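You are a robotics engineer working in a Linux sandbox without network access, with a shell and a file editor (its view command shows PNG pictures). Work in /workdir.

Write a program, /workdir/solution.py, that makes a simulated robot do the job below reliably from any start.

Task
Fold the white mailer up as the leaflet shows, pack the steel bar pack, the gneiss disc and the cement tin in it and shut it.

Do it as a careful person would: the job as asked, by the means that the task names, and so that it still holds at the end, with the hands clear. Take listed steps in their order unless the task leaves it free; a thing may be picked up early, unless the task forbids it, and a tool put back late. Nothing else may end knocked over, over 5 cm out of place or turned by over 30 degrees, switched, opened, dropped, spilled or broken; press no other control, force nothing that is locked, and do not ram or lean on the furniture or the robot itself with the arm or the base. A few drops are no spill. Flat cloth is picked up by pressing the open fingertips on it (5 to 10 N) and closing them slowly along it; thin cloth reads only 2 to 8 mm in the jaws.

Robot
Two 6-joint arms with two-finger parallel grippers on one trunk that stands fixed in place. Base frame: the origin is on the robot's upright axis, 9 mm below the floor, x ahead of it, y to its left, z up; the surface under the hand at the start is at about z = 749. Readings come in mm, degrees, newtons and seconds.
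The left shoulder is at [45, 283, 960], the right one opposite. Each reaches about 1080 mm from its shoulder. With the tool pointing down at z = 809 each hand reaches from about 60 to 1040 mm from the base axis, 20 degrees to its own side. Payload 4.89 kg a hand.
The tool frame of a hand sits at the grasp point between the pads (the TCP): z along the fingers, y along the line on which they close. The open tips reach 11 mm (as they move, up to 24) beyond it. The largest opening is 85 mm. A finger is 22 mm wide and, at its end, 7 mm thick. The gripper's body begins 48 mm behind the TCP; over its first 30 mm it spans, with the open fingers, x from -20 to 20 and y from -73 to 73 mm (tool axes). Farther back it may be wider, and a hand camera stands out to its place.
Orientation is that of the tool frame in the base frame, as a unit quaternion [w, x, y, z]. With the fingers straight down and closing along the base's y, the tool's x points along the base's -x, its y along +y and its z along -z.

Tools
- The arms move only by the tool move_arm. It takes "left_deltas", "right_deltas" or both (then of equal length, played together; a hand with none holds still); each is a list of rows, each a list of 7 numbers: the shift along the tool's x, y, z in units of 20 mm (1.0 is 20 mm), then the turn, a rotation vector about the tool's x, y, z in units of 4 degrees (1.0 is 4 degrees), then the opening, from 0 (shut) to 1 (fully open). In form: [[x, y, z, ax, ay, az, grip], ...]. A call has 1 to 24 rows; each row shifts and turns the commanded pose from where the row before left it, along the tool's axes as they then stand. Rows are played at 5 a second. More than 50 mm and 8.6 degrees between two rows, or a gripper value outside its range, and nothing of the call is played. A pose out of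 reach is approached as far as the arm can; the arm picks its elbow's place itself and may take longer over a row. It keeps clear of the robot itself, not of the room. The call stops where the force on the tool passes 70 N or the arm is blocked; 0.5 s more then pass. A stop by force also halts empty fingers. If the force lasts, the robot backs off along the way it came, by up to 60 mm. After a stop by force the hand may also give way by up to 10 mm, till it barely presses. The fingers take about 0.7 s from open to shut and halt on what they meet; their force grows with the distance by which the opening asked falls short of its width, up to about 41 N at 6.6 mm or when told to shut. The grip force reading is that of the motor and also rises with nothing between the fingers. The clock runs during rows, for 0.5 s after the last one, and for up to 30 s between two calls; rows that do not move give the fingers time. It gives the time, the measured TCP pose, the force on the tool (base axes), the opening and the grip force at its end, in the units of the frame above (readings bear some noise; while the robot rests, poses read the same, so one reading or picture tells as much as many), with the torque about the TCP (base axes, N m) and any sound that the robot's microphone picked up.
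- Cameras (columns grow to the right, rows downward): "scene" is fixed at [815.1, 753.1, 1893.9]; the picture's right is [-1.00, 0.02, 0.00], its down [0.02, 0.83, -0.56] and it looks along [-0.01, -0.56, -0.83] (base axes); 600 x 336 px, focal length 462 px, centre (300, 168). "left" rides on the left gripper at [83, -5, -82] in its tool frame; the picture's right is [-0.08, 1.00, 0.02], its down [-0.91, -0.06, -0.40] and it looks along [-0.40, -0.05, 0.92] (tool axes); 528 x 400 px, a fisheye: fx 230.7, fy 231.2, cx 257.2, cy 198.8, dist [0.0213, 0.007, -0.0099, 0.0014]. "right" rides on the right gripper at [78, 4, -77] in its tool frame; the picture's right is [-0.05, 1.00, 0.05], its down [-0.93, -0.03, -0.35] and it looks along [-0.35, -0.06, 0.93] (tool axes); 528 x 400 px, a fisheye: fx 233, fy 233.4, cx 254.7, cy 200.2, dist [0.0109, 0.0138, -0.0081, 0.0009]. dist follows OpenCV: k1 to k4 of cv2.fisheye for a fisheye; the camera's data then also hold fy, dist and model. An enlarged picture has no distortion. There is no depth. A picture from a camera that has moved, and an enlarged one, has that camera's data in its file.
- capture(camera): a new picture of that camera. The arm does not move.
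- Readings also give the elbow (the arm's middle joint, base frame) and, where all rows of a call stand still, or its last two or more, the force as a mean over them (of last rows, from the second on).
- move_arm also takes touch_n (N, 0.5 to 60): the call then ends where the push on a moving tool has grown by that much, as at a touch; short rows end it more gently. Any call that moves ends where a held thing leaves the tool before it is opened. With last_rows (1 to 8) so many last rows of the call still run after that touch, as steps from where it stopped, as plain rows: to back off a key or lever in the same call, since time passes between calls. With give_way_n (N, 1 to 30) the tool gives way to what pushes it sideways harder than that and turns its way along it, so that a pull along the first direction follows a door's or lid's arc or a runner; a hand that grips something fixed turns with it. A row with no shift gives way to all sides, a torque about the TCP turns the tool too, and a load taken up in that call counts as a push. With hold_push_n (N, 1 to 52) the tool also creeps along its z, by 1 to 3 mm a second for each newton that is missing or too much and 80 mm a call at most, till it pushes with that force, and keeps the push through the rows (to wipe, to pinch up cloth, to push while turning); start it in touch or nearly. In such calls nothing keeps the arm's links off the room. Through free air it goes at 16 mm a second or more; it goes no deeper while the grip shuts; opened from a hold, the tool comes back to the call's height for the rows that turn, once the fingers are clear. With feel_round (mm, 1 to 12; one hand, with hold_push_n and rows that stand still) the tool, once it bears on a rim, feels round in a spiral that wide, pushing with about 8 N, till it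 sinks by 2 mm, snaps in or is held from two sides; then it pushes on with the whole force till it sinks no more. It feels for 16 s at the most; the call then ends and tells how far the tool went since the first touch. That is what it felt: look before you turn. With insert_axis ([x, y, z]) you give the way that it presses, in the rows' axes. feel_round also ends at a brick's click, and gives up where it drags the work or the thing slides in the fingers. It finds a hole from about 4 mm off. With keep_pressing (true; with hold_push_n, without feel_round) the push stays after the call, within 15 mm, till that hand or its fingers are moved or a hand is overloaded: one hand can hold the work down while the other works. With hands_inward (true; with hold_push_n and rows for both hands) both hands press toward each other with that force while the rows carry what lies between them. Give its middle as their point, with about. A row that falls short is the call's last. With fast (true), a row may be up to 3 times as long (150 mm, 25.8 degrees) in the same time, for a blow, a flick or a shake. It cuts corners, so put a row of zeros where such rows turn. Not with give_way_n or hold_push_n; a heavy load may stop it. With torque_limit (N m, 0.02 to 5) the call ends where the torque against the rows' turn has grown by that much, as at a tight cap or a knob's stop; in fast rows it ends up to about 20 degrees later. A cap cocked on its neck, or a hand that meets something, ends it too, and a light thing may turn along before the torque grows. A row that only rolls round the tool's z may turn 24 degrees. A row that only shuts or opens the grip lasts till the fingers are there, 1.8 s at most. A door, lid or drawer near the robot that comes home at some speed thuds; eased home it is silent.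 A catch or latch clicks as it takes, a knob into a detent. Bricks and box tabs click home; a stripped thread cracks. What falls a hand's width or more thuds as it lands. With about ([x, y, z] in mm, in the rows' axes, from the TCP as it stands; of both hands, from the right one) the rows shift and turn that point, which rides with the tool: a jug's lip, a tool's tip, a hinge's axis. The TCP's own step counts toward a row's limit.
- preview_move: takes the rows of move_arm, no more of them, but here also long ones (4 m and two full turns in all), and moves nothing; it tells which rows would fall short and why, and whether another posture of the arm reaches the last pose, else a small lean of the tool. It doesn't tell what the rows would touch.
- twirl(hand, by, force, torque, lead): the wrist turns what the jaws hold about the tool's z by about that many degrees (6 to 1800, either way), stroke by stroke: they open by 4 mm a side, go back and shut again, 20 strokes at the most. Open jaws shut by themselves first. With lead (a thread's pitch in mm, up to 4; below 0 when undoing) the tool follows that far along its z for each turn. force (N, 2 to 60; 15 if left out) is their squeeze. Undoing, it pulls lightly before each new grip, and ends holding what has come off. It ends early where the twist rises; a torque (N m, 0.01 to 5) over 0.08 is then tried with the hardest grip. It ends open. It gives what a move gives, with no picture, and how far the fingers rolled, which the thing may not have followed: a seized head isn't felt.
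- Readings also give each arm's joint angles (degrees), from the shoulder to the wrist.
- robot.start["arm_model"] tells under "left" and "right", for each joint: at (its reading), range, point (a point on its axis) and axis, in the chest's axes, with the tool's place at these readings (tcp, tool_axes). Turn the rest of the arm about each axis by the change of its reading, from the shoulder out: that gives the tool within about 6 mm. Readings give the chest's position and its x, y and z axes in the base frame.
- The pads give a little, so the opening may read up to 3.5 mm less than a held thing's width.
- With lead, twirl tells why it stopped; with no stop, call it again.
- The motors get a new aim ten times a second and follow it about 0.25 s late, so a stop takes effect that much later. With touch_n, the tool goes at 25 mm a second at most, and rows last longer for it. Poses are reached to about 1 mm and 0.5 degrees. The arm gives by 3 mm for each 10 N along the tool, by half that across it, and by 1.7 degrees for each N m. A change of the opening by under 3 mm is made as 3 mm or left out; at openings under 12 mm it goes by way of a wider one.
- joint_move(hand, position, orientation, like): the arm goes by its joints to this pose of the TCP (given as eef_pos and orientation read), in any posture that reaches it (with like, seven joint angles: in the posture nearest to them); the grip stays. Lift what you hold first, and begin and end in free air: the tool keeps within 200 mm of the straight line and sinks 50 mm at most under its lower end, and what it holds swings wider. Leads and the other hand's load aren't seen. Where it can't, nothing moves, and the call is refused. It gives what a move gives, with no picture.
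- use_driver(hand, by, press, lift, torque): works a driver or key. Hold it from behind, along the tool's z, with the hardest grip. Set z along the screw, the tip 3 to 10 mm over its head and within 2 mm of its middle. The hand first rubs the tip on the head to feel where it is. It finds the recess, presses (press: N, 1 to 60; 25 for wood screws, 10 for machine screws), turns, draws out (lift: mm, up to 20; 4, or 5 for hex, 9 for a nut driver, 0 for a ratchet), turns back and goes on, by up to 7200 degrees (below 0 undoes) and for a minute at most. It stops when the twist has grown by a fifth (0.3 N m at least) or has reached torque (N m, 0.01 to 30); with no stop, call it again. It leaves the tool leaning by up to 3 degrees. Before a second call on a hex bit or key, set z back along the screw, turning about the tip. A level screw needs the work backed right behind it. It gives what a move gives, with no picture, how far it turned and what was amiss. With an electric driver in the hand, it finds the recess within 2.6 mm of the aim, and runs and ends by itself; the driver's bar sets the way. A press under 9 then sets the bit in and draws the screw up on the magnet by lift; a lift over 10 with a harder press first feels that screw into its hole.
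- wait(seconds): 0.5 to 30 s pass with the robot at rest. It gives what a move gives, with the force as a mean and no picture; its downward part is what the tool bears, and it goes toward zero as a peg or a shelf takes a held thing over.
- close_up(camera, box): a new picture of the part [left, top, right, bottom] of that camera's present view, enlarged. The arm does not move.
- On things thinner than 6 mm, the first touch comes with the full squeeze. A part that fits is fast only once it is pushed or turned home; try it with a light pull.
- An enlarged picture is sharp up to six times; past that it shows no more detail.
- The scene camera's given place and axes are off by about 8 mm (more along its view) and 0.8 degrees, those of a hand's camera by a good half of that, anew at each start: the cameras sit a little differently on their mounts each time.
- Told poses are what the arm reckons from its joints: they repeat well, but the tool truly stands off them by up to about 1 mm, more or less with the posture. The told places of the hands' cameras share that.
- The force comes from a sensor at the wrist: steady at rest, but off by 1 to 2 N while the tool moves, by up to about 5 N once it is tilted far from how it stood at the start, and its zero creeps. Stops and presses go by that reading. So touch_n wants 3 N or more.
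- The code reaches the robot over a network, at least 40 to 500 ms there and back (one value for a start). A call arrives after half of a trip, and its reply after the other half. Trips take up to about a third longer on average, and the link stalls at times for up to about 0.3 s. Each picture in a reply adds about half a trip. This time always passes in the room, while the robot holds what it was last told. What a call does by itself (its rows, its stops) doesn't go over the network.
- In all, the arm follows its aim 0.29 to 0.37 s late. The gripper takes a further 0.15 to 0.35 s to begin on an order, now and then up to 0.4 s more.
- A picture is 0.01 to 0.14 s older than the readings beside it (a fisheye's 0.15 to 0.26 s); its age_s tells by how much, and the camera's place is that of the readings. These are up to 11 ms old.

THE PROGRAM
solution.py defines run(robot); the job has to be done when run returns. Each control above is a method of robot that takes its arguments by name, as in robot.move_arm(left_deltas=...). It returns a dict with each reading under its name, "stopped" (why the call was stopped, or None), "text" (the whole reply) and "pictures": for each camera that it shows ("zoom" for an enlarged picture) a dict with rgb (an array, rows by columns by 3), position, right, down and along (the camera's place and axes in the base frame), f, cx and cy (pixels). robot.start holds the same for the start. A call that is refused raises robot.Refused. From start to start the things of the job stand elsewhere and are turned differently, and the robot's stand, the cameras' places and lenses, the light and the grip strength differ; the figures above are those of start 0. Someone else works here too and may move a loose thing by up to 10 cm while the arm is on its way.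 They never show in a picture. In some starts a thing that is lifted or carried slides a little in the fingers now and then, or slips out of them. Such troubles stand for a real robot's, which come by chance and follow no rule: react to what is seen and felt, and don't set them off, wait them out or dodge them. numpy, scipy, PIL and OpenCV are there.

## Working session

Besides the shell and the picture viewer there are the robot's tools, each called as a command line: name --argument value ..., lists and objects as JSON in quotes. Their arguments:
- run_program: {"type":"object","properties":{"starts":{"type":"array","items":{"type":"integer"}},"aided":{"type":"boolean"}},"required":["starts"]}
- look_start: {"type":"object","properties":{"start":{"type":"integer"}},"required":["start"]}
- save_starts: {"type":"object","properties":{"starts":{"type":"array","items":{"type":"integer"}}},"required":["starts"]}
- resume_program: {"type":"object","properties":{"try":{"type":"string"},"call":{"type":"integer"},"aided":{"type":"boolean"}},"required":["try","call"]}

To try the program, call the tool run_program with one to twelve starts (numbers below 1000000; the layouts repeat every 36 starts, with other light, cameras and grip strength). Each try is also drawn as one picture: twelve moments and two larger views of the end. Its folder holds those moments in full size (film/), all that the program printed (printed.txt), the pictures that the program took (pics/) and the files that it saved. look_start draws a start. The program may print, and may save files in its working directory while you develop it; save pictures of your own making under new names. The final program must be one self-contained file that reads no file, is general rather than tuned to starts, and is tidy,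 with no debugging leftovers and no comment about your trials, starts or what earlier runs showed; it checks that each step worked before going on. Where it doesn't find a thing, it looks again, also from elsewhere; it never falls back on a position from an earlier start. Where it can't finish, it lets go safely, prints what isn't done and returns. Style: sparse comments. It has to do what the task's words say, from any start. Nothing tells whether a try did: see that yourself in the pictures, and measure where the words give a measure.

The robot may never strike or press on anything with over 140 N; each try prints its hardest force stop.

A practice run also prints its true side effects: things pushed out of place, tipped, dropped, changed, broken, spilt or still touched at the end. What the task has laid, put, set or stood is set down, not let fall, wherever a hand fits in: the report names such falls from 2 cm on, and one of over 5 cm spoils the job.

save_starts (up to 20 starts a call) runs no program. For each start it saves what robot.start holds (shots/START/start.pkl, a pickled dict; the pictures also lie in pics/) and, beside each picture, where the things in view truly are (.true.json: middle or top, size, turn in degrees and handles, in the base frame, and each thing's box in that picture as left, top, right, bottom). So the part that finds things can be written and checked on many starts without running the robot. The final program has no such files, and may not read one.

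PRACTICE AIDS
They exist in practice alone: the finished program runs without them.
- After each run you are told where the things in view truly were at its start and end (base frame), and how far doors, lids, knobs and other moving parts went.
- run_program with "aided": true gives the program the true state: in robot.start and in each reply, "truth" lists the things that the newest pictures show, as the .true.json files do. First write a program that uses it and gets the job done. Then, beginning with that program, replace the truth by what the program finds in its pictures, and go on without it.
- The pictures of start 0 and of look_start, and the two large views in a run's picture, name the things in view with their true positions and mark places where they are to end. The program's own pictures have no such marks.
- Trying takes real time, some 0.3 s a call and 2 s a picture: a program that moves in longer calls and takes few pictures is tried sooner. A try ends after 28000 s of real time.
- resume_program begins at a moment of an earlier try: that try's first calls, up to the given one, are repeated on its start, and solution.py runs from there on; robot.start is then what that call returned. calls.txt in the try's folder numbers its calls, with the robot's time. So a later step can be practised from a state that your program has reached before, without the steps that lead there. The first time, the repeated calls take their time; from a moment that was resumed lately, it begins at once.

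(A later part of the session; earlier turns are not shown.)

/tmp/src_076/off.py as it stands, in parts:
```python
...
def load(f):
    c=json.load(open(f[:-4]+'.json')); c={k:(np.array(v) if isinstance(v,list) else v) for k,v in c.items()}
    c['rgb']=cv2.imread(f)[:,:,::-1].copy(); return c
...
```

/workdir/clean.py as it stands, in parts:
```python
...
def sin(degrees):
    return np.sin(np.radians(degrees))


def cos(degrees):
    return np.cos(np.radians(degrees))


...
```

```bash
cd /workdir && cat src/80_run.py src/39_poses.py src/exp_full.py src/exp_wall.py build.sh ev.sh
```

```text
    # ------------------------------------------------------------ checking and recovering

    def locate(self, views, shapes, creases=None):
        """Finds the mailer's place; with creases, also their angles and those of all loose panels."""
        edges, fits = [Edges(view) for view in views], []
        for shape in shapes:
            loose = ["lid", "flap"] if shape["top", -1] > 60 else carried_by("front") + carried_by("back")
            ranges = {}
            if creases is not None:
                ranges = {name: shape[name] + vec(-12, 13) for name in loose} | dict.fromkeys(creases, (-12, 121))
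            near, far = (fit_mailer(edges, T, shape, ranges) for T in (self.box, search_mailer(views, self.box, shape)))
            fits.append(first_unless_beaten([near, far], 0.03))
            log("   fits %.2f %.2f" % (near[0], far[0]), {n: round(float(fits[-1][2][n])) for n in ranges})
        fit, box, angles = first_unless_beaten(fits, 0.07)
        if fit > LEAST_FIT:
            self.box, self.angles = box, angles
        return fit > LEAST_FIT

    def inspect(self, creases=(), *other_shapes):
        """Withdraws the hands, and finds the mailer's place and these creases' angles."""
        for stand in (self.aside, self.lookout):
            self.travel({side: stand(side) for side in HAND}, 0)
            if self.locate(self.look(), [*other_shapes, self.angles], creases):
                self.trace("inspected")
                return
        raise Failed("the mailer was lost from sight")

    def take_to(self, place):
        """Moves the mailer by its front wall or, before that is up, by its flap."""
        by_front = self.angles["front"] > 60
        held = {side: pinch_pose(side) if by_front else flap_pose(side, 0, self.angles["back"]) for side in HAND}
        side = max(HAND, key=lambda s: joint_room(s, np.array([self.box, place]) @ held[s]).min())
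        self.travel({s: self.aside(s) for s in HAND}, 0)
        self.pinch_front(side) if by_front else self.pinch_flap(side, self.angles["back"])
        self.box = place
        way = [self.arms.shifted(side, 4 * Z), frame(4 * Z) @ place @ held[side], place @ held[side]]
        self.arms.move({side: way, -side: [self.aside(-side)]}, speed=60)
        self.leave_front(side) if by_front else self.leave_flap(side)
        self.inspect()

    def fetch(self):
        """Brings the mailer back if it has been moved."""
        place = self.tray_place() if self.angles["inner", -1] > 45 else self.work_place()
        if self.away_from(place) >= (25 if self.angles["front"] > 60 else 14) and self.angles["flap"] <= 20:
            log("!! fetch")
            self.place_blank() if self.flat else self.take_to(place)

    def back_off(self):
        """Sets down or lets go of whatever the hands hold, and draws them back."""
        arms = self.arms
        for side in sorted(HAND, key=lambda s: s == arms.pressing):
            with contextlib.suppress(Failed):
                if arms.pressing == side:
                    arms.let_up(side)
                if arms.carrier == side:
                    arms.carrier = None
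                    if arms.grip(side, 0) > 30:
                        self.go(side, arms.shifted(side, (self.box[2, 3] - arms.tip(side)[2]) * Z), touch_n=8)
                if arms.opening[side] < arms.width(side) - 1.5:
                    arms.grip(side, min(arms.width(side) + 14, FULL_OPENING))
                if arms.tip(side)[2] < arms.low + 160:
                    self.go(side, arms.aim[side] @ frame(-85 * Z), speed=80)

    def persist(self, action):
        """Gives an action up to three tries."""
        for _ in range(2):
            with contextlib.suppress(Failed):
                return action()
            log("!! trying again")
            self.back_off()
            if not self.flat:
                self.inspect()
        action()

    def fold(self, action, creases, least, usual, others=()):
        """Repeats an action until the creases are seen to stay bent. The others bend along with them."""
        trouble = "the card did not stay folded"
        for _ in range(3):
            try:
                self.fetch()
                action()
            except Failed as error:
                log("!! failed:", error)
                trouble = error
                self.back_off()
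            self.inspect(creases, self.angles | dict.fromkeys([*creases, *others], usual))
            if all(self.angles[name] >= least for name in creases):
                return
            log("!! not folded")
        raise Failed(trouble)

    def steps(self):
        def fold(*args):
            return partial(self.fold, *args)
        yield "finding the mailer and the things", partial(self.persist, self.survey)
        yield "laying the blank at the table's edge", partial(self.persist, self.place_blank)
        yield "raising the back wall", fold(self.raise_back, ["back"], 70, 82)
        yield "raising the front wall", fold(self.raise_front, ["front"], 81, 86)
        for s in (-1, 1):
            ears = [("front ear", s), ("back ear", s)]
            yield f"folding the {HAND[s]} ears in", fold(partial(self.fold_ears, s), ears, 78, 91)
        for s in (-1, 1):
            square = ["front", "back"] + [(name, s) for name in ("front ear", "back ear", "top", "inner")]
            yield f"rolling the {HAND[s]} wall over", fold(partial(self.roll_side, s), [("outer", s)], 82, 90, square)
            yield "pressing its tabs home", partial(self.persist, partial(self.tamp, *{s, -1}))
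        for name in (PACK, DISC, TIN):
            yield f"packing the {name}", partial(self.pack, name)
        for s in HAND:
            yield f"folding the {HAND[s]} wing", fold(partial(self.fold_wing, s), [("wing", s)], 89, 95)
        yield "folding the flap", fold(self.fold_flap, ["flap"], 38, 49)
        yield "creasing the lid", fold(self.crease_lid, ["lid"], 38, 49)
        yield "shutting the lid", fold(self.shut_lid, ["lid"], 88, 90, ["flap"])


def run(robot):
    job = Job(robot)
    steps = list(job.steps())
    for number, (_, step) in enumerate(steps):
        try:
            step()
        except Exception as error:
            job.back_off()
            print(f"Stopped: {error}. Not done:", "; ".join(name for name, _ in steps[number:]))
            return
    print("The mailer is folded, packed and shut.")


# ---------------------------------------------------------------- hand poses in the box frame

PACKING_LEAN = 15
ROLLING, STRADDLE = 52, 70


def outward(side):
    """The bearing that keeps a hand's camera on its own side."""
    return 90 - 90 * side


def back_pose(side, angle, r, x, lean, gap):
    """The shut fingers, a gap under the back wall and lid at r from the wall's crease."""
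    point = outside("back", {"back": angle}, x, HALF_DEPTH + r) + gap * vec(0, sin(angle), -cos(angle))
    return mirrored(side, hand_pose(point, lean, np.interp(angle, (20, 80), (25, 0))))


def floor_pose(z):
    """The open fingers on the floor, with the hand low enough for the lid to swing over it."""
    return hand_pose((0, -36, z), (0, -50), opening=FULL_OPENING, corner=(11, 0))


def prop_pose(angle):
    """The right hand's shut fingers behind the top of the flap, with the back wall at that angle."""
    return hand_pose(outside("back", {"back": angle}, 50, END_Y - 18), (25, 0.6 * (90 - angle)), 0, corner=(0, 13))


def front_pose(side, angle, r):
    """The shut fingers under the front wall, r from its crease: first their back, later their tips."""
    point = outside("front", {"front": angle}, side * 40, -HALF_DEPTH - r)
    lean = (side * 12, np.interp(angle, (70, 120), (-22, -30)))
    thickness, depth = np.interp(angle, (100, 125), (13, PAD)), np.interp(angle, (60, 75, 100, 125), (20, 6, 6, 0))
    return hand_pose(point, lean, outward(side), corner=(0, -side * thickness)) @ frame(depth * Z)


def ear_pose(side, end, angle, r):
    """The shut fingers behind an ear. At the back the hand starts out leaning, to pass under the lid's wing."""
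    x = EAR_X + r * cos(angle) + 13 * sin(angle)
    y = HALF_DEPTH + 2 - r * sin(angle) + 13 * cos(angle)
    ducked = np.interp(angle, (20, 100), (1, 0)) * (end > 0)
    lean = (side * (20 + 15 * ducked), -8 * (end > 0) - 10 * ducked)
    return hand_pose((side * x, end * y + 8 * ducked, 20), lean, side * 60 * ducked - 90)


def side_pose(side, angle, r):
    """The back of the shut fingers under the edge of a side panel."""
    point = outside(("outer", side), {("outer", side): angle}, side * (SIDE_X + r), 0)
    lean = side * vec(np.interp(angle, (20, 80), (30, 15)), np.interp(angle, (20, 80), (14, 0)))
    return hand_pose(point, lean, corner=(0, side * 13)) @ frame(25 * Z)


def wing_pose(side, angle, r):
    gap = np.interp(angle, (120, 170), (14, 9))
    tip = (side * (WING_X + r * cos(angle) + gap * sin(angle)), HALF_DEPTH - r * sin(angle) + gap * cos(angle), 140)
    lean = (side * np.interp(angle, (0, 90, 170), (20, 28, 20)), np.interp(angle, (100, 160), (-10, -35)))
    return hand_pose(tip, lean, outward(side))


def flap_pose(side, angle=0, back=90):
    """The fingers on both faces of the flap, with the lid in line with the back wall."""
    upright = hand_pose((side * 40, HALF_DEPTH, 214), (side * 25, 0), outward(side))
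    flat = np.linalg.inv(panel_frames({"back": 90})["flap"]) @ upright
    return panel_frames({"back": back, "flap": angle})["flap"] @ flat


def pinch_pose(side, y=-HALF_DEPTH, z=41):
    """The fingers on both faces of the front wall."""
    return hand_pose((side * 50, y, z), (side * 25, 0), outward(side))


def tray_pose(x, y, z, spin=0):
    """The shut fingers in the tray, leaning clear of the lid and the walls."""
    lean = np.interp(x, (-72, -25, 25, 72), (17, 0, 0, -17)), np.interp(y, (-40, -16), (9, -PACKING_LEAN))
    return hand_pose((x, y, z), lean, spin - 90)


def lid_pose(angle, gap):
    """The right hand's shut fingers, a gap behind the lid."""
    point = outside("lid", {"back": 90, "lid": angle}, 15, LID_Y + 100) + gap * vec(0, cos(angle), sin(angle))
    lean = (10, np.interp(angle, (0, 40), (12, 0)))
    return hand_pose(point, lean, 0, corner=(0, np.interp(angle, (20, 60), (12, PAD))))


def tuck_pose(lid, flap, r):
    """One of the right hand's open fingers on the flap, r from its crease, and the other on the lid."""
    angles = {"back": 90, "lid": lid, "flap": flap}
    behind = np.sqrt(STRADDLE ** 2 - (r * sin(flap)) ** 2) - r * cos(flap) - CARD
    front, rear = outside("flap", angles, 15, FLAP_Y + r), outside("lid", angles, 15, FLAP_Y - behind)
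    return hand_pose(front, (0, -bearing((rear - front)[1:])), 0, STRADDLE, (0, STRADDLE / 2))


def least_room(places, poses):
    return np.min([joint_room(side, places @ pose) for side, pose in poses], axis=0)


def back_room(side, places):
    """The joints' room, with the box frame at these places, if this hand raises the back wall."""
    return least_room(places, [(side, back_pose(side, 114, 52, 0, (0, 30), 7)),
                               (side, back_pose(side, 16, 230, 110, (53, 16), 25)),
                               (-side, floor_pose(20)), (-side, floor_pose(-6))])


def front_room(side, places):
    knuckle = places @ vec(side * 55 + 20, -208, 0, 1)
    return np.minimum(joint_room(side, places @ front_pose(side, 0, 72)), knuckle[..., 0] - PLATE_X)


def blank_room(places):
    """The joints' least room while the walls and ears are folded."""
    ears = [(s, ear_pose(s, *pose)) for s in HAND for pose in ((1, -28, 88), (-1, -28, 88), (1, 0, 105))]
    walls = [np.maximum(room(1, places), room(-1, places)) for room in (back_room, front_room)]
    return np.min([least_room(places, ears), *walls], axis=0)


def tray_gap(places, centres, radii):
    """How far balls stay from the tray, its upright lid and its spread wings, at each of these places."""
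    centres = (centres - places[..., None, :3, 3]) @ places[..., :3, :3]
    blocks = (((0, 0, 0), (105, 64, 66)), ((0, 62, 150), (87, 3, 91)), ((0, 62, 124), (145, 3, 56)))
    gaps = [np.linalg.norm(np.maximum(abs(centres - middle) - half, 0), axis=-1) - radii for middle, half in blocks]
    return np.min(gaps, axis=(0, -1))


def off_tray(side, box, poses):
    """How far the gripper, its camera and the wrist stay from the tray in these poses."""
    balls = vec((0, 35, 5, 12), (0, -35, 5, 12), (0, 50, -50, 25), (0, -50, -50, 25),
                (83, 0, -82, 28), (-8, 0, -100, 48), (0, 0, -180, 45))
    gripper = np.array([apply(pose, balls[:, :3]) for pose in poses])
    return min(tray_gap(box, gripper, balls[:, 3]).min(), tray_gap(box, *wrist_balls(side, poses)).min())


def beside_tray(side, box, pose):
    x, y, _ = apply(np.linalg.inv(box), pose[:3, 3])
    return frame(box[:3, :2] @ (side * max(265 - side * x, 0), min(200 - y, 0))) @ pose


def tray_room(places):
    """The arms' least room from the side walls on."""
    poses = [(1, flap_pose(1, 88)), (1, prop_pose(60)), (-1, tray_pose(70, 4, 9))]
    poses += [(s, pose) for s in HAND
              for pose in (side_pose(s, 14, 150), wing_pose(s, -14, 85), flap_pose(s) @ frame(-55 * Z), flap_pose(s))]
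    return np.minimum(least_room(places, poses), tray_gap(places, *wrist_balls(1, places @ tray_pose(12, 28, 5))))
def play(j,first=0,last=99):
    r=j.arms.robot
    try:
        for k,(n,f) in list(enumerate(j.steps()))[first:last]:
            log('--',k,n); f(); j.save_state(k+1)
            if k==0:
                log('station',j.station,'shift',j.shift[:2,3],round(bearing(j.shift[:3,0])))
                if AIDED: log('z err %.1f'%(j.box[2,3]-r.box()[2,3]))
                for t in j.things.values(): j.trace_thing(t)
        j.trace('end',1); print('done')
    except Exception as e:
        log(traceback.format_exc()); j.trace('error',1); print('FAILED',n,e)
        if isinstance(e,Failed): j.back_off()
def run(robot):
    play(Job(Spy(robot)))
STAGED=set(); _put=Job.put_in
def put_in(self,thing,side):
    """practice only: lay each thing against the tray's wall once, and let the recovery take it from there"""
    if thing.name in STAGED: return _put(self,thing,side)
    STAGED.add(thing.name); w=thing.width; k=int(abs(self.arms.robot.start['right_eef_pos'][0])*10)+len(STAGED); y=(-25,-10,0)[k%3]
    over=lambda x,z: self.box @ flat_frame(side*x, y, z, -90) @ thing.grasp(0, PACKING_LEAN)
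    f=lambda x,z: self.at((side*x,y,z),(side*20,0))
    self.go(side,*self.way_to(side,over(250,30)),over(200,30)); self.set_down(side,over(200,0),10); self.go(side,over(200,60))
    self.go(side,f(225+w/2,60),f(225+w/2,7),opening=0); self.go(side,f(105+w+13+(1,6)[k%2],7),speed=50); self.go(side,f(200,7),f(200,60),over((125,155)[k//2%2],78))
    log('!! staged',thing.name,y); self.arms.carrier=side
    raise Failed('staged')
Job.put_in=put_in
#!/bin/bash
# ./build.sh [final] : dev build, or final build with the log/trace lines stripped
cd /workdir; cat src/[1-9]*.py > final.py; grep -v '^ *log(\|^ *self\.trace' final.py > clean.py
if [ "$1" = final ]; then cp clean.py solution.py; else cat final.py src/dev.py src/state.py src/exp.py > solution.py; fi; python3 -m py_compile solution.py
#!/bin/bash
# ./ev.sh RUN : events of all starts of a run
cd /workdir; grep -n '!!\|>>' runs/$1_start*/log.txt | grep -v 'touch$\|heard' | sed 's/runs.[0-9]*_start//; s/.log.txt//; s/  */ /g; s/approached as far as the arm can//; s/; the commanded pose is now the measured one//; s/the held thing left the tool/LEFT/' | cut -c1-170
```

```bash
cd /workdir && ls runs/077_start313 runs/071_start300 && cat src/dev.py | head -90 && grep -n "disc" runs/077_start312/log.txt | tail -20
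```

```text
runs/071_start300:
calls.txt
film.png
printed.txt
solution.py

runs/077_start313:
calls.txt
film
film.png
log.txt
looks.pkl
pics
printed.txt
solution.py
state_1.pkl
state_10.pkl
state_11.pkl
state_12.pkl
state_13.pkl
state_14.pkl
state_15.pkl
state_16.pkl
state_17.pkl
state_2.pkl
state_3.pkl
state_4.pkl
state_5.pkl
state_6.pkl
state_7.pkl
state_8.pkl
state_9.pkl


import time, traceback
np.set_printoptions(precision=1,suppress=True,linewidth=220)
LOG=open('log.txt','w')
def log(*a): print(*a,file=LOG,flush=True)
class Spy:
    def __init__(s,robot):
        s.r=robot; s.start=robot.start; s.Refused=robot.Refused; s.T={}; s.n=0; s.see(robot.start); globals()['AIDED']=bool(s.T)
    def see(s,r):
        t=r.get('truth') or []
        if isinstance(t,dict): t=t['things']
        s.live=[k['name'].replace('white mailer ','') for k in t]
        s.T.update(zip(s.live,t))
    def __getattr__(s,n):
        def f(**k):
            r=getattr(s.r,n)(**k); s.n+=1; s.see(r)
            for l in r['text'].splitlines():
                if n in('move_arm','wait') and not l.startswith(('left_','right_','chest','clock')) and 'joints allow' not in l and 'stops so far' not in l: log('      >>',s.n,'touch' if 'as was asked' in l and k.get('touch_n',0)<25 else l[:320])
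            return r
        return f
    def box(s):
        m=s.T['white mailer']; o=vec(*m['centre'][:2],m['foot_top_z'][0]); yaw=m['yaw']
        return flat_frame(*o,yaw)
    def angles(s):
        return ' '.join('%s=%.0f'%(''.join(w[0] for w in n.split()),s.T[n]['now']) for n in sorted(s.live) if abs(s.T[n].get('now',0))>=1 and (not ONLY or any(o in n for o in ONLY)))
def zoombox(cam,p,hw):
    d=p-cam['position']; z=d@cam['along']; u=cam['cx']+cam['f']*(d@cam['right'])/z; v=cam['cy']+cam['f']*(d@cam['down'])/z; w=cam['f']*hw/z
    return [max(0,int(u-w*1.78)),max(0,int(v-w)),min(600,int(u+w*1.78)),min(336,int(v+w))]
def trace(self,tag,pic=0):
    a=self.arms; r=a.robot
    if pic and PICS:
        if not hasattr(self,'_cam'): self._cam=r.capture(camera='scene')['pictures']['scene']
        r.close_up(camera='scene',box=zoombox(self._cam,apply(self.box,(0,0,60)),150))
        if WATCH: r.capture(camera=WATCH)
    b=np.linalg.inv(self.box)@r.box() if AIDED else np.eye(4)
    log('%3d %5.1f %-10s'%(r.n,a.reading['clock'],tag),*['%s%s e%.0f w%.0f F%s'%(HAND[h][0],self.local(a.tip(h)).round().astype(int),np.linalg.norm((a.pose(h)-a.aim[h])[:3,3]),a.width(h),(self.box[:3,:3].T@a.force(h)).round().astype(int)) for h in(-1,1)],
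        'box',np.r_[b[:2,3],bearing(b[:3,0]),r.T['white mailer']['tilt'] if AIDED else 0].round().astype(int),r.angles())
Job.trace=trace
def trace_thing(self,t):
    k=self.arms.robot.T.get(t.name)
    if k: log('   thing',t.name,'err',(t.middle[:2]-k['centre'][:2]),'size',vec(t.length,t.width),vec(*k['size']),'yaw err %.0f'%(wrap(2*(bearing(t.place[:3,0])-k['yaw']))/2) if t.name==PACK else '')
Job.trace_thing=trace_thing
WATCH=None
PICS=True
def true_thing(r,n,z):
    t=r.T[n]; return Thing(n,flat_frame(*t['centre'][:2],z,t['yaw']),*t['size'][:2])
_rows=Arms.rows
def rows(self,paths,speed):
    o=_rows(self,paths,speed)
    for s,p in o.items():
        m=joint_room(s,np.array(p)).min()
        if m<0: log('      !! room',HAND[s],round(m))
    return o
Arms.rows=rows
_ctr=Arms.come_to_rest
def ctr(self):
    old=dict(self.aim); _ctr(self)
    for h in HAND:
        d=np.linalg.inv(old[h])@self.pose(h); a=np.linalg.norm(Rotation.from_matrix(d[:3,:3]).as_rotvec(degrees=True))
        if np.linalg.norm(d[:3,3])>1.8 or a>.5: log('      ~~ drift',HAND[h],d[:3,3],'%.2f'%a)
Arms.come_to_rest=ctr
ONLY=()
import pickle, sys
LOOKS=open('looks.pkl','wb')
_look=Job.look
def look(self,*sides,tag=None):
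    V=_look(self,*sides); r=self.arms.robot; a=self.arms
    if AIDED: self._cam=r.capture(camera='scene')['pictures']['scene']
    tag=tag or sys._getframe(1).f_code.co_name
    pickle.dump(dict(tag=tag,n=r.n,box=self.box,T=dict(r.T),live=r.live,views=[({**v.lens,'rgb':cv2.imencode('.png',v.lens['rgb'])[1]},v.side,v.mount.copy(),a.pose(v.side),a.width(v.side)) for v in V]),LOOKS); LOOKS.flush()
    return V
Job.look=look
def save_state(self,tag):
    log('== state',tag,'call',self.arms.robot.n)
    pickle.dump(dict(box=self.box,mounts=self.mounts,table=self.table.__dict__,station=self.station,more=dict(shift=self.shift),things={n:t.__dict__ for n,t in self.things.items()},opening=self.arms.opening,aim=self.arms.aim,angles=getattr(self,'angles',{})),open(f'state_{tag}.pkl','wb'))
Job.save_state=save_state
def resumed(robot):
    import base64,zlib
    r=Spy(robot); j=Job(r); s=pickle.loads(zlib.decompress(base64.b64decode(STATE)))
    j.box,j.mounts,j.station=s['box'],s['mounts'],s['station']; j.angles.update(s['angles']); j.arms.low=j.box[2,3]+85
    j.table=Table.__new__(Table); j.table.__dict__.update(s['table']); t=j.table
    t.cells=grid(t.frame,(-t.SEARCHED,0),(0,900),t.STEP); t.room=t.room.astype(float)*4
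    for n,d in s['things'].items():
        j.things[n]=Thing.__new__(Thing); j.things[n].__dict__.update(d)
    j.__dict__.update(s.get('more',{}))
    for h in HAND:
        if j.arms.width(h)<5: j.arms.opening[h]=0
    j._cam=r.capture(camera='scene')['pictures']['scene']; globals()['AIDED']=bool(r.T)
    return r,j
5:   spot gneiss disc [0.06]
11:   spot gneiss disc [0.06]
17:   thing gneiss disc err [1.  1.3] size [52.6 52.6] [56. 56. 19.] 
151:-- 11 packing the gneiss disc
152:   spot gneiss disc [0.09]
153:   thing gneiss disc err [2.6 0.2] size [54.3 54.3] [56. 56. 19.] 
156:!! staged gneiss disc 0
163:   thing gneiss disc err [232.6 125.2] size [54.3 56.9] [56. 56. 19.] 
164:   spot gneiss disc [0.05]
165:   spot gneiss disc [0.09]
166:   thing gneiss disc err [-0.1 -2.7] size [55.7 55.7] [56. 56. 19.] 
172:   thing gneiss disc err [ 1.3 -1.2] size [55.7 56.4] [56. 56. 19.] 
179:   thing gneiss disc err [ 1.3 -1.3] size [55.7 56.4] [56. 56. 19.] 
```

```bash
cd /workdir && cat > /tmp/tab.py <<'EOF'
import pickle,glob,numpy as np,sys
def looks(p):
    out=[]
    with open(p,'rb') as f:
        while True:
            try: out.append(pickle.load(f))
            except Exception: break
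    return out
def loc(T,n):
    m=T['white mailer']; a=np.radians(m['yaw']); d=np.array(T[n]['centre'][:2])-m['centre'][:2]
    return np.array([d[0]*np.cos(a)+d[1]*np.sin(a),-d[0]*np.sin(a)+d[1]*np.cos(a)])
for run in sys.argv[1:]:
  for p in sorted(glob.glob(f'runs/{run}_start*/looks.pkl')):
    L=[l for l in looks(p) if l['tag']=='look_in' and l['T']]
    if not L: continue
    T=L[-1]['T']; names=[n for n in T if n in('steel bar pack','gneiss disc','cement tin')]
    s=p.split('/')[1]
    rd=T['gneiss disc']['size'][0]/2; rt=T['cement tin']['size'][0]/2; w=T['steel bar pack']['size'][1]
    hist=[loc(l['T'],'gneiss disc') for l in L]; hist=[h for h in hist if abs(h[0])<100 and abs(h[1])<60]
    d=hist[-1] if hist else np.zeros(2); t=loc(T,'cement tin'); k=loc(T,'steel bar pack')
    print(s,'rd %.1f rt %.1f w %.0f'%(rd,rt,w),'disc',' '.join('(%.0f,%.1f)'%tuple(h) for h in hist[:1]+hist[-2:]),'front %.1f'%(d[1]-rd),'tin (%.0f,%.0f) back %.1f'%(*t,t[1]+rt),'gap %.1f'%(np.linalg.norm(d-t)-rd-rt),'pack edge %.0f'%(k[0]+w/2))
EOF
python3 /tmp/tab.py 060 066 069 077
```

```text
060_start146 rd 25.5 rt 27.5 w 43 disc (27,-20.1) (54,-20.1) (54,-20.1) front -45.6 tin (18,29) back 56.1 gap 7.5 pack edge -36
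060_start147 rd 29.0 rt 25.0 w 46 disc (27,-20.3) (50,-21.4) (50,-21.4) front -50.4 tin (18,28) back 53.1 gap 5.0 pack edge -33
060_start148 rd 26.5 rt 27.0 w 45 disc (26,-19.1) (50,-22.4) (50,-22.4) front -48.9 tin (16,27) back 54.0 gap 6.5 pack edge -36
060_start149 rd 29.0 rt 25.5 w 48 disc (27,-18.1) (48,-18.5) (48,-18.5) front -47.5 tin (14,27) back 52.2 gap 2.2 pack edge -32
060_start153 rd 28.5 rt 26.5 w 45 disc (28,-18.7) (52,-22.1) (52,-22.1) front -50.6 tin (17,26) back 52.9 gap 4.7 pack edge -33
060_start155 rd 26.0 rt 25.0 w 45 disc (26,-19.0) (50,-21.1) (50,-21.1) front -47.1 tin (15,27) back 52.2 gap 8.5 pack edge -37
060_start156 rd 25.5 rt 24.0 w 44 disc (27,-18.0) (52,-21.6) (53,-22.4) front -47.9 tin (24,28) back 52.4 gap 8.6 pack edge -34
060_start160 rd 29.0 rt 28.0 w 43 disc (26,-20.8) (49,-21.9) (49,-21.9) front -50.9 tin (12,28) back 56.1 gap 5.0 pack edge -37
060_start161 rd 26.0 rt 24.5 w 44 disc (28,-17.5) (53,-19.2) (53,-19.2) front -45.2 tin (19,29) back 53.7 gap 8.5 pack edge -35
060_start171 rd 26.0 rt 27.5 w 46 disc (28,-18.2) (52,-18.6) (52,-18.6) front -44.6 tin (15,25) back 52.9 gap 3.9 pack edge -33
066_start174 rd 25.0 rt 27.0 w 46 disc (27,-19.7) (54,-21.6) (54,-21.6) front -46.6 tin (22,29) back 55.8 gap 7.8 pack edge -34
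066_start235 rd 25.5 rt 24.5 w 47 disc (27,-21.7) (54,-22.4) (54,-22.4) front -47.9 tin (22,29) back 53.2 gap 10.1 pack edge -30
066_start236 rd 25.0 rt 26.5 w 45 disc (28,-21.2) (54,-20.5) (54,-20.5) front -45.5 tin (20,30) back 56.0 gap 8.7 pack edge -33
066_start237 rd 25.0 rt 26.5 w 43 disc (30,-18.9) (57,-20.5) (57,-20.5) front -45.5 tin (23,28) back 54.7 gap 7.7 pack edge -35
066_start238 rd 27.0 rt 25.5 w 45 disc (27,-21.2) (52,-23.3) (52,-23.3) front -50.3 tin (25,27) back 52.5 gap 4.5 pack edge -34
066_start239 rd 26.5 rt 26.5 w 42 disc (30,-19.7) (57,-23.6) (57,-23.6) front -50.1 tin (22,28) back 54.7 gap 9.2 pack edge -35
066_start240 rd 28.0 rt 28.0 w 48 disc (28,-22.1) (53,-21.9) (53,-21.9) front -49.9 tin (19,29) back 57.0 gap 5.2 pack edge -29
066_start241 rd 25.0 rt 26.5 w 45 disc (27,-21.0) (53,-23.0) (53,-23.0) front -48.0 tin (22,29) back 55.6 gap 9.0 pack edge -33
066_start242 rd 28.5 rt 27.5 w 43 disc (29,-21.5) (52,-21.2) (52,-21.2) front -49.7 tin (16,29) back 56.1 gap 5.6 pack edge -36
066_start247 rd 28.5 rt 24.0 w 47 disc (28,-20.1) (51,-23.8) (51,-23.8) front -52.3 tin (20,30) back 53.8 gap 9.0 pack edge -33
066_start248 rd 26.5 rt 26.0 w 47 disc (28,-21.2) (54,-21.0) (54,-21.0) front -47.5 tin (20,29) back 55.0 gap 7.6 pack edge -31
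066_start249 rd 28.5 rt 26.5 w 43 disc (28,-20.7) (50,-24.7) (50,-24.7) front -53.2 tin (17,27) back 53.2 gap 6.1 pack edge -38
069_start252 rd 26.0 rt 27.0 w 46 disc (30,-25.0) (56,-25.2) (56,-25.2) front -51.2 tin (24,27) back 54.0 gap 8.0 pack edge -32
069_start253 rd 27.5 rt 25.0 w 48 disc (25,-20.5) (47,-21.7) (47,-21.7) front -49.2 tin (16,25) back 49.8 gap 3.7 pack edge -35
069_start254 rd 25.5 rt 27.5 w 43 disc (26,-21.7) (52,-22.3) (52,-22.3) front -47.8 tin (17,26) back 53.4 gap 6.9 pack edge -37
069_start255 rd 29.0 rt 25.0 w 46 disc (25,-22.9) (49,-21.6) (49,-21.6) front -50.6 tin (13,24) back 48.6 gap 4.1 pack edge -36
069_start256 rd 26.5 rt 27.0 w 45 disc (30,-16.9) (58,-21.7) (58,-21.7) front -48.2 tin (25,29) back 56.3 gap 7.0 pack edge -29
069_start257 rd 29.0 rt 25.5 w 48 disc (30,-18.9) (52,-20.6) (52,-20.6) front -49.6 tin (17,27) back 52.0 gap 4.4 pack edge -30
069_start258 rd 27.5 rt 28.0 w 48 disc (26,-23.5) (48,-24.2) (48,-24.2) front -51.7 tin (16,25) back 53.3 gap 3.5 pack edge -31
069_start259 rd 26.5 rt 25.5 w 45 disc (29,-22.0) (56,-25.1) (56,-25.1) front -51.6 tin (24,27) back 52.4 gap 8.9 pack edge -31
069_start261 rd 28.5 rt 26.5 w 45 disc (26,-20.4) (50,-24.2) (50,-24.2) front -52.7 tin (18,26) back 52.7 gap 4.8 pack edge -35
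069_start262 rd 28.5 rt 24.5 w 43 disc (29,-18.7) (52,-20.0) (52,-20.0) front -48.5 tin (19,31) back 55.4 gap 7.9 pack edge -35
069_start263 rd 26.0 rt 25.0 w 45 disc (27,-23.0) (52,-21.9) (52,-21.9) front -47.9 tin (19,26) back 51.0 gap 7.4 pack edge -34
077_start312 rd 28.0 rt 28.0 w 48 disc (24,-20.8) (48,-21.4) (48,-21.4) front -49.4 tin (15,28) back 55.5 gap 3.0 pack edge -33
077_start313 rd 25.0 rt 26.5 w 45 disc (27,-33.1) (55,-28.9) (55,-28.9) front -53.9 tin (28,25) back 51.2 gap 8.6 pack edge -33
077_start314 rd 28.5 rt 27.5 w 43 disc (26,-23.6) (50,-21.1) (50,-21.1) front -49.6 tin (15,28) back 55.7 gap 4.4 pack edge -37
077_start315 rd 26.0 rt 27.5 w 46 disc (28,-21.6) (52,-19.6) (52,-19.6) front -45.6 tin (17,28) back 55.1 gap 5.3 pack edge -34
```

```bash
cd /workdir && cat ed.py && sed -n 1,197p src/32_table.py
```

```text
def sub(p,*pairs):
    p='/workdir/src/'+p; s=open(p).read()
    for a,b in pairs:
        assert s.count(a)==1,(p,a,s.count(a)); s=s.replace(a,b)
    open(p,'w').write(s)
def between(p,a,b,new):
    p='/workdir/src/'+p; s=open(p).read(); i=s.index(a); j=s.index(b,i) if b else len(s); open(p,'w').write(s[:i]+new+s[j:])


def flat_blank_distances():
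    """Distances from the flat blank, on a grid of 1 mm with the box frame's origin in its middle."""
    outside_blank = np.ones((1001, 1001), np.uint8)
    for panel in PANELS.values():
        cv2.fillPoly(outside_blank, [np.int32(np.round(panel[3])) + 500], 0)
    return cv2.distanceTransform(outside_blank, cv2.DIST_L2, 5)


BLANK_DISTANCES = flat_blank_distances()


def off_blank(blank, points):
    at = np.clip(np.round(apply(np.linalg.inv(blank), points)).astype(int) + 500, 0, 1000)
    return BLANK_DISTANCES[at[..., 1], at[..., 0]]


def seen_mean(layers):
    """The mean over those views that see a cell; 0 where none does."""
    return np.nansum(layers, 0) / np.maximum(np.isfinite(layers).sum(0), 1)


class Borders:
    """Where, on a grid about a frame, a grey like the card's turns into the green of the table round the blank."""

    def __init__(self, views, blank, around, half, step):
        cells = grid(around, *((-h, h) for h in half), step)
        beside, slopes = np.where(off_blank(blank, cells) > 10, 1, np.nan), [cells[..., :2] * np.nan]
        for view in views:
            samples = greenness(view.colours(apply(blank, [OUTLINE[:, 0] + way * OUTLINE[:, 1] for way in (-12, 12)])))
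            if np.isfinite(samples).all(0).sum() > 30:
                card, table = np.nanmedian(samples[0]), np.nanpercentile(samples[1], 70)
                level = np.clip((blurred(greenness(view.colours(cells)), 1) - card) / (table - card), 0.1, 0.9)
                slopes.append(np.stack(np.gradient(level * beside)[::-1], -1))
        slopes = seen_mean(slopes)
        some = slopes.any(-1)
        self.points, self.slopes, self.step = apply(np.linalg.inv(around), cells[some])[:, :2], slopes[some], step

    def facing(self, inward, span):
        """The strength, distance and bearing of the nearest strong border that has the table at this bearing."""
        normal = vec(cos(inward), sin(inward))
        votes = np.histogram(-self.points @ normal, np.arange(*span, self.step), weights=self.slopes @ normal)[0]
        votes = ndimage.gaussian_filter1d(votes, 2, mode="constant")
        first = np.argmax((votes == ndimage.maximum_filter1d(votes, 21)) & (votes > 0.6 * votes.max()))
        return votes[first], span[0] + self.step * (first + 0.5), inward


class Table:
    """Its frame lies at the right end of the near edge, with x along that edge and y away from the robot."""

    STEP, SEARCHED = 5.0, 1180

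    def __init__(self, views, blank):
        centre = apply(blank, BLANK_MIDDLE)
        borders = Borders(views, blank, frame(centre), (950, 950), self.STEP)
        _, depth, inward = max(borders.facing(a, (30, 450)) for a in np.arange(-70, 30, 0.5))
        _, right, _ = borders.facing(inward + 90, (250, 900))
        self.frame = flat_frame(*centre, inward - 90) @ frame((right, -depth, 0))
        self.cells = grid(self.frame, (-self.SEARCHED, 0), (0, 900), self.STEP)
        self.room = self.room_from_obstacles(views, blank)

    def room_from_obstacles(self, views, blank):
        """Each cell's distance from the leaflet and from whatever else is large and is not the table's top."""
        beside = off_blank(blank, self.cells) > 12
        bare = []
        for view in views:
            rgb = view.colours(self.cells)
            green, light = blurred(greenness(rgb), 2), blurred(brightness(rgb), 2)
            sample = beside & np.isfinite(green) & (np.arange(len(green)) * self.STEP < 450)[:, None]
            if sample.sum() > 500:
                plain = (green > np.median(green[sample]) - 0.04) & (light < np.median(light[sample]) + 0.35)
                bare.append(np.where(np.isfinite(green), plain, np.nan))
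        taken = ndimage.binary_opening(beside & (seen_mean(bare) < 0.3), np.ones((21, 21)))
        return ndimage.distance_transform_edt(~taken) * self.STEP

    def local(self, points):
        return apply(np.linalg.inv(self.frame), points)

    def bears(self, point):
        u, v, _ = self.local(point)
        return min(-u, v) > 12

    def refine_edge(self, views, blank):
        above, u = [view for view in views if self.local(view.told[:3, 3])[1] > 0], self.local(blank[:3, 3])[0]
        borders = Borders(above, blank, self.frame @ frame(u * X), (420, 35), 1.0)
        strength, depth, inward = max(borders.facing(a, (-20, 21)) for a in np.arange(88, 92, 0.1))
        log("   edge", round(strength), depth, round(inward - 90, 1))
        if strength > 15:
            self.frame = self.frame @ flat_frame(u, 0, 0, inward - 90) @ frame((-u, -depth, 0))


# ---------------------------------------------------------------- the things to pack

PACK, DISC, TIN = "steel bar pack", "gneiss disc", "cement tin"
TINTS = {PACK: (-1, 0, 1), TIN: (1, -1, 0), DISC: (0.7, -1, 0.3)}
LEAST_CONTRAST = {PACK: 0.12, TIN: 0.15, DISC: 0.02}
THING_HEIGHT, TIN_LID_FROM = 18.0, 10.0


class Thing:
    """Its frame lies under its middle, with x along its longer side."""

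    def __init__(self, name, place, length, width):
        self.name, self.place, self.length, self.width = name, place, length, width

    @property
    def middle(self):
        return self.place[:3, 3]

    def span(self, camera):
        return self.length if camera % 180 == 90 else self.width

    def grasp(self, camera, lean):
        """The hand's pose in the thing's frame, leaning toward its camera about the line on which it closes."""
        toward = vec(cos(camera), sin(camera))
        height = 2.5 + 11 * abs(sin(lean))
        return hand_pose((*(height - 10) * sin(lean) * toward, height), lean * toward, camera, self.span(camera))


def likeness(name, view, cells, grey):
    """How much of the thing's colour the cells show. The disc is not sought near grey ground or the other things."""
    rgb, step = view.colours(cells), np.linalg.norm(cells[0, 1] - cells[0, 0])
    level = tint(rgb, *TINTS[name])
    if name == DISC:
        colours = [tint(rgb, *TINTS[other]) for other in (PACK, TIN)]
        vivid = np.any([colour > np.nanmedian(np.r_[colour.ravel(), 0]) + 0.4 for colour in colours], axis=0)
        for taken, margin in ((vivid, 14), (grey(view, cells), 7)):
            if taken.any():
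                level[ndimage.distance_transform_edt(~taken) * step < margin] = np.nan
    return level


def spot_thing(name, views, cells, others, grey):
    """The cells, clear of the other things, around which the thing's colour stands out; the best first."""
    step = np.linalg.norm(cells[0, 1] - cells[0, 0])
    radius, label = int((60 if name == PACK else 48) / step), int(13 / step) * 2 + 1
    ring = cv2.circle(np.zeros((2 * radius + 1,) * 2, np.uint8), (radius, radius), radius, 1)
    total, weights = 0, 0.3
    for view in views:
        level = blurred(likeness(name, view, cells + THING_HEIGHT / 2 * Z, grey), 3 / step)
        seen = cv2.GaussianBlur(np.float32(np.isfinite(level)), (0, 0), 14 / step) > 0.7
        filled = cv2.morphologyEx(np.nan_to_num(level, nan=-9), cv2.MORPH_CLOSE, np.ones((label, label))) + 0 * level
        around = cv2.dilate(np.float32(np.where(seen, np.nan_to_num(blurred(filled, 6 / step), nan=-9), -9)), ring)
        score = np.where(seen & (around > -9), blurred(filled, 12 / step) - around, np.nan)
        weight = np.isfinite(score) * (500 / np.linalg.norm(cells - view.told[:3, 3], axis=-1)) ** 3
        total, weights = total + np.nan_to_num(score) * weight, weights + weight
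    score = total / weights
    for other in others:
        score[np.linalg.norm(cells - other.middle, axis=-1) < 42] = 0
    peaks = (score > LEAST_CONTRAST[name]) & (score == ndimage.maximum_filter(score, 2 * radius))
    log("   spot", name, np.sort(score[peaks])[::-1][:3].round(2).tolist())
    return cells[peaks][np.argsort(-score[peaks])][:3]


def measure_thing(name, view, middle, grey):
    """Fits the thing's shape to its silhouette near a point. Gives None unless it fits."""
    cells = grid(frame(middle + THING_HEIGHT / 2 * Z), (-66, 67), (-66, 67), 1.5)
    level = blurred(likeness(name, view, cells, grey), 1)
    radii = np.linalg.norm((cells - middle)[..., :2], axis=-1)
    seen = np.isfinite(level)
    if seen[radii < 28].mean() < 0.75 or not seen[radii > 48].any():
        return None
    low, high = np.median(level[seen & (radii > 48)]), np.percentile(level[seen & (radii < 24)], 70)
    cover = np.clip((level[seen] - low) / max(high - low, 0.02) * 2 - 0.5, 0, 1)
    heights = np.linspace(TIN_LID_FROM * (name == TIN), THING_HEIGHT, 4)
    layers = np.array([view.cast(cells[seen], middle[2] + z) - middle for z in heights])[..., :2]

    def silhouette(p):
        x, y, yaw, length, width = p
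        offsets = (layers - (x, y)) @ turn(Z, yaw)[:2, :2]
        if name == PACK:
            return (abs(offsets) - (length / 2, width / 2)).max(-1).min(0)
        return np.linalg.norm(offsets, axis=-1).min(0) - width / 2

    def misses(p, softness):
        return np.r_[0.5 - 0.5 * np.tanh(silhouette(p) / softness) - cover, (p[3:] - usual) * softness ** 2 / 4]

    usual = vec(70, 45) if name == PACK else vec(53, 53)
    near = (cells - middle)[seen][(cover > 0.5) & (radii[seen] < 48), :2]
    p = np.r_[0, 0, bearing(np.linalg.eigh(near.T @ near)[1][:, 1]), usual]
    for softness in (3, 1):
        p = least_squares(misses, p, max_nfev=20, args=(softness,)).x
    distance = silhouette(p)
    inner, outer = cover[(distance > -6) & (distance < -1.5)], cover[(distance > 2) & (distance < 7)]
    if not (inner.size and outer.size) or inner.mean() - outer.mean() < 0.45 or abs(p[3:] / usual - 1).max() > 0.25:
        return None
    return Thing(name, flat_frame(*(middle + vec(*p[:2], 0)), p[2] * (name == PACK)), p[3 if name == PACK else 4], p[4])


def find_thing(name, views, cells, others, grey=None):
    for middle in spot_thing(name, views, cells, others, grey):
        for view in sorted(views, key=lambda v: np.linalg.norm(v.told[:3, 3] - middle)):
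            thing = measure_thing(name, view, middle, grey)
            if thing:
                return thing
    return None
```

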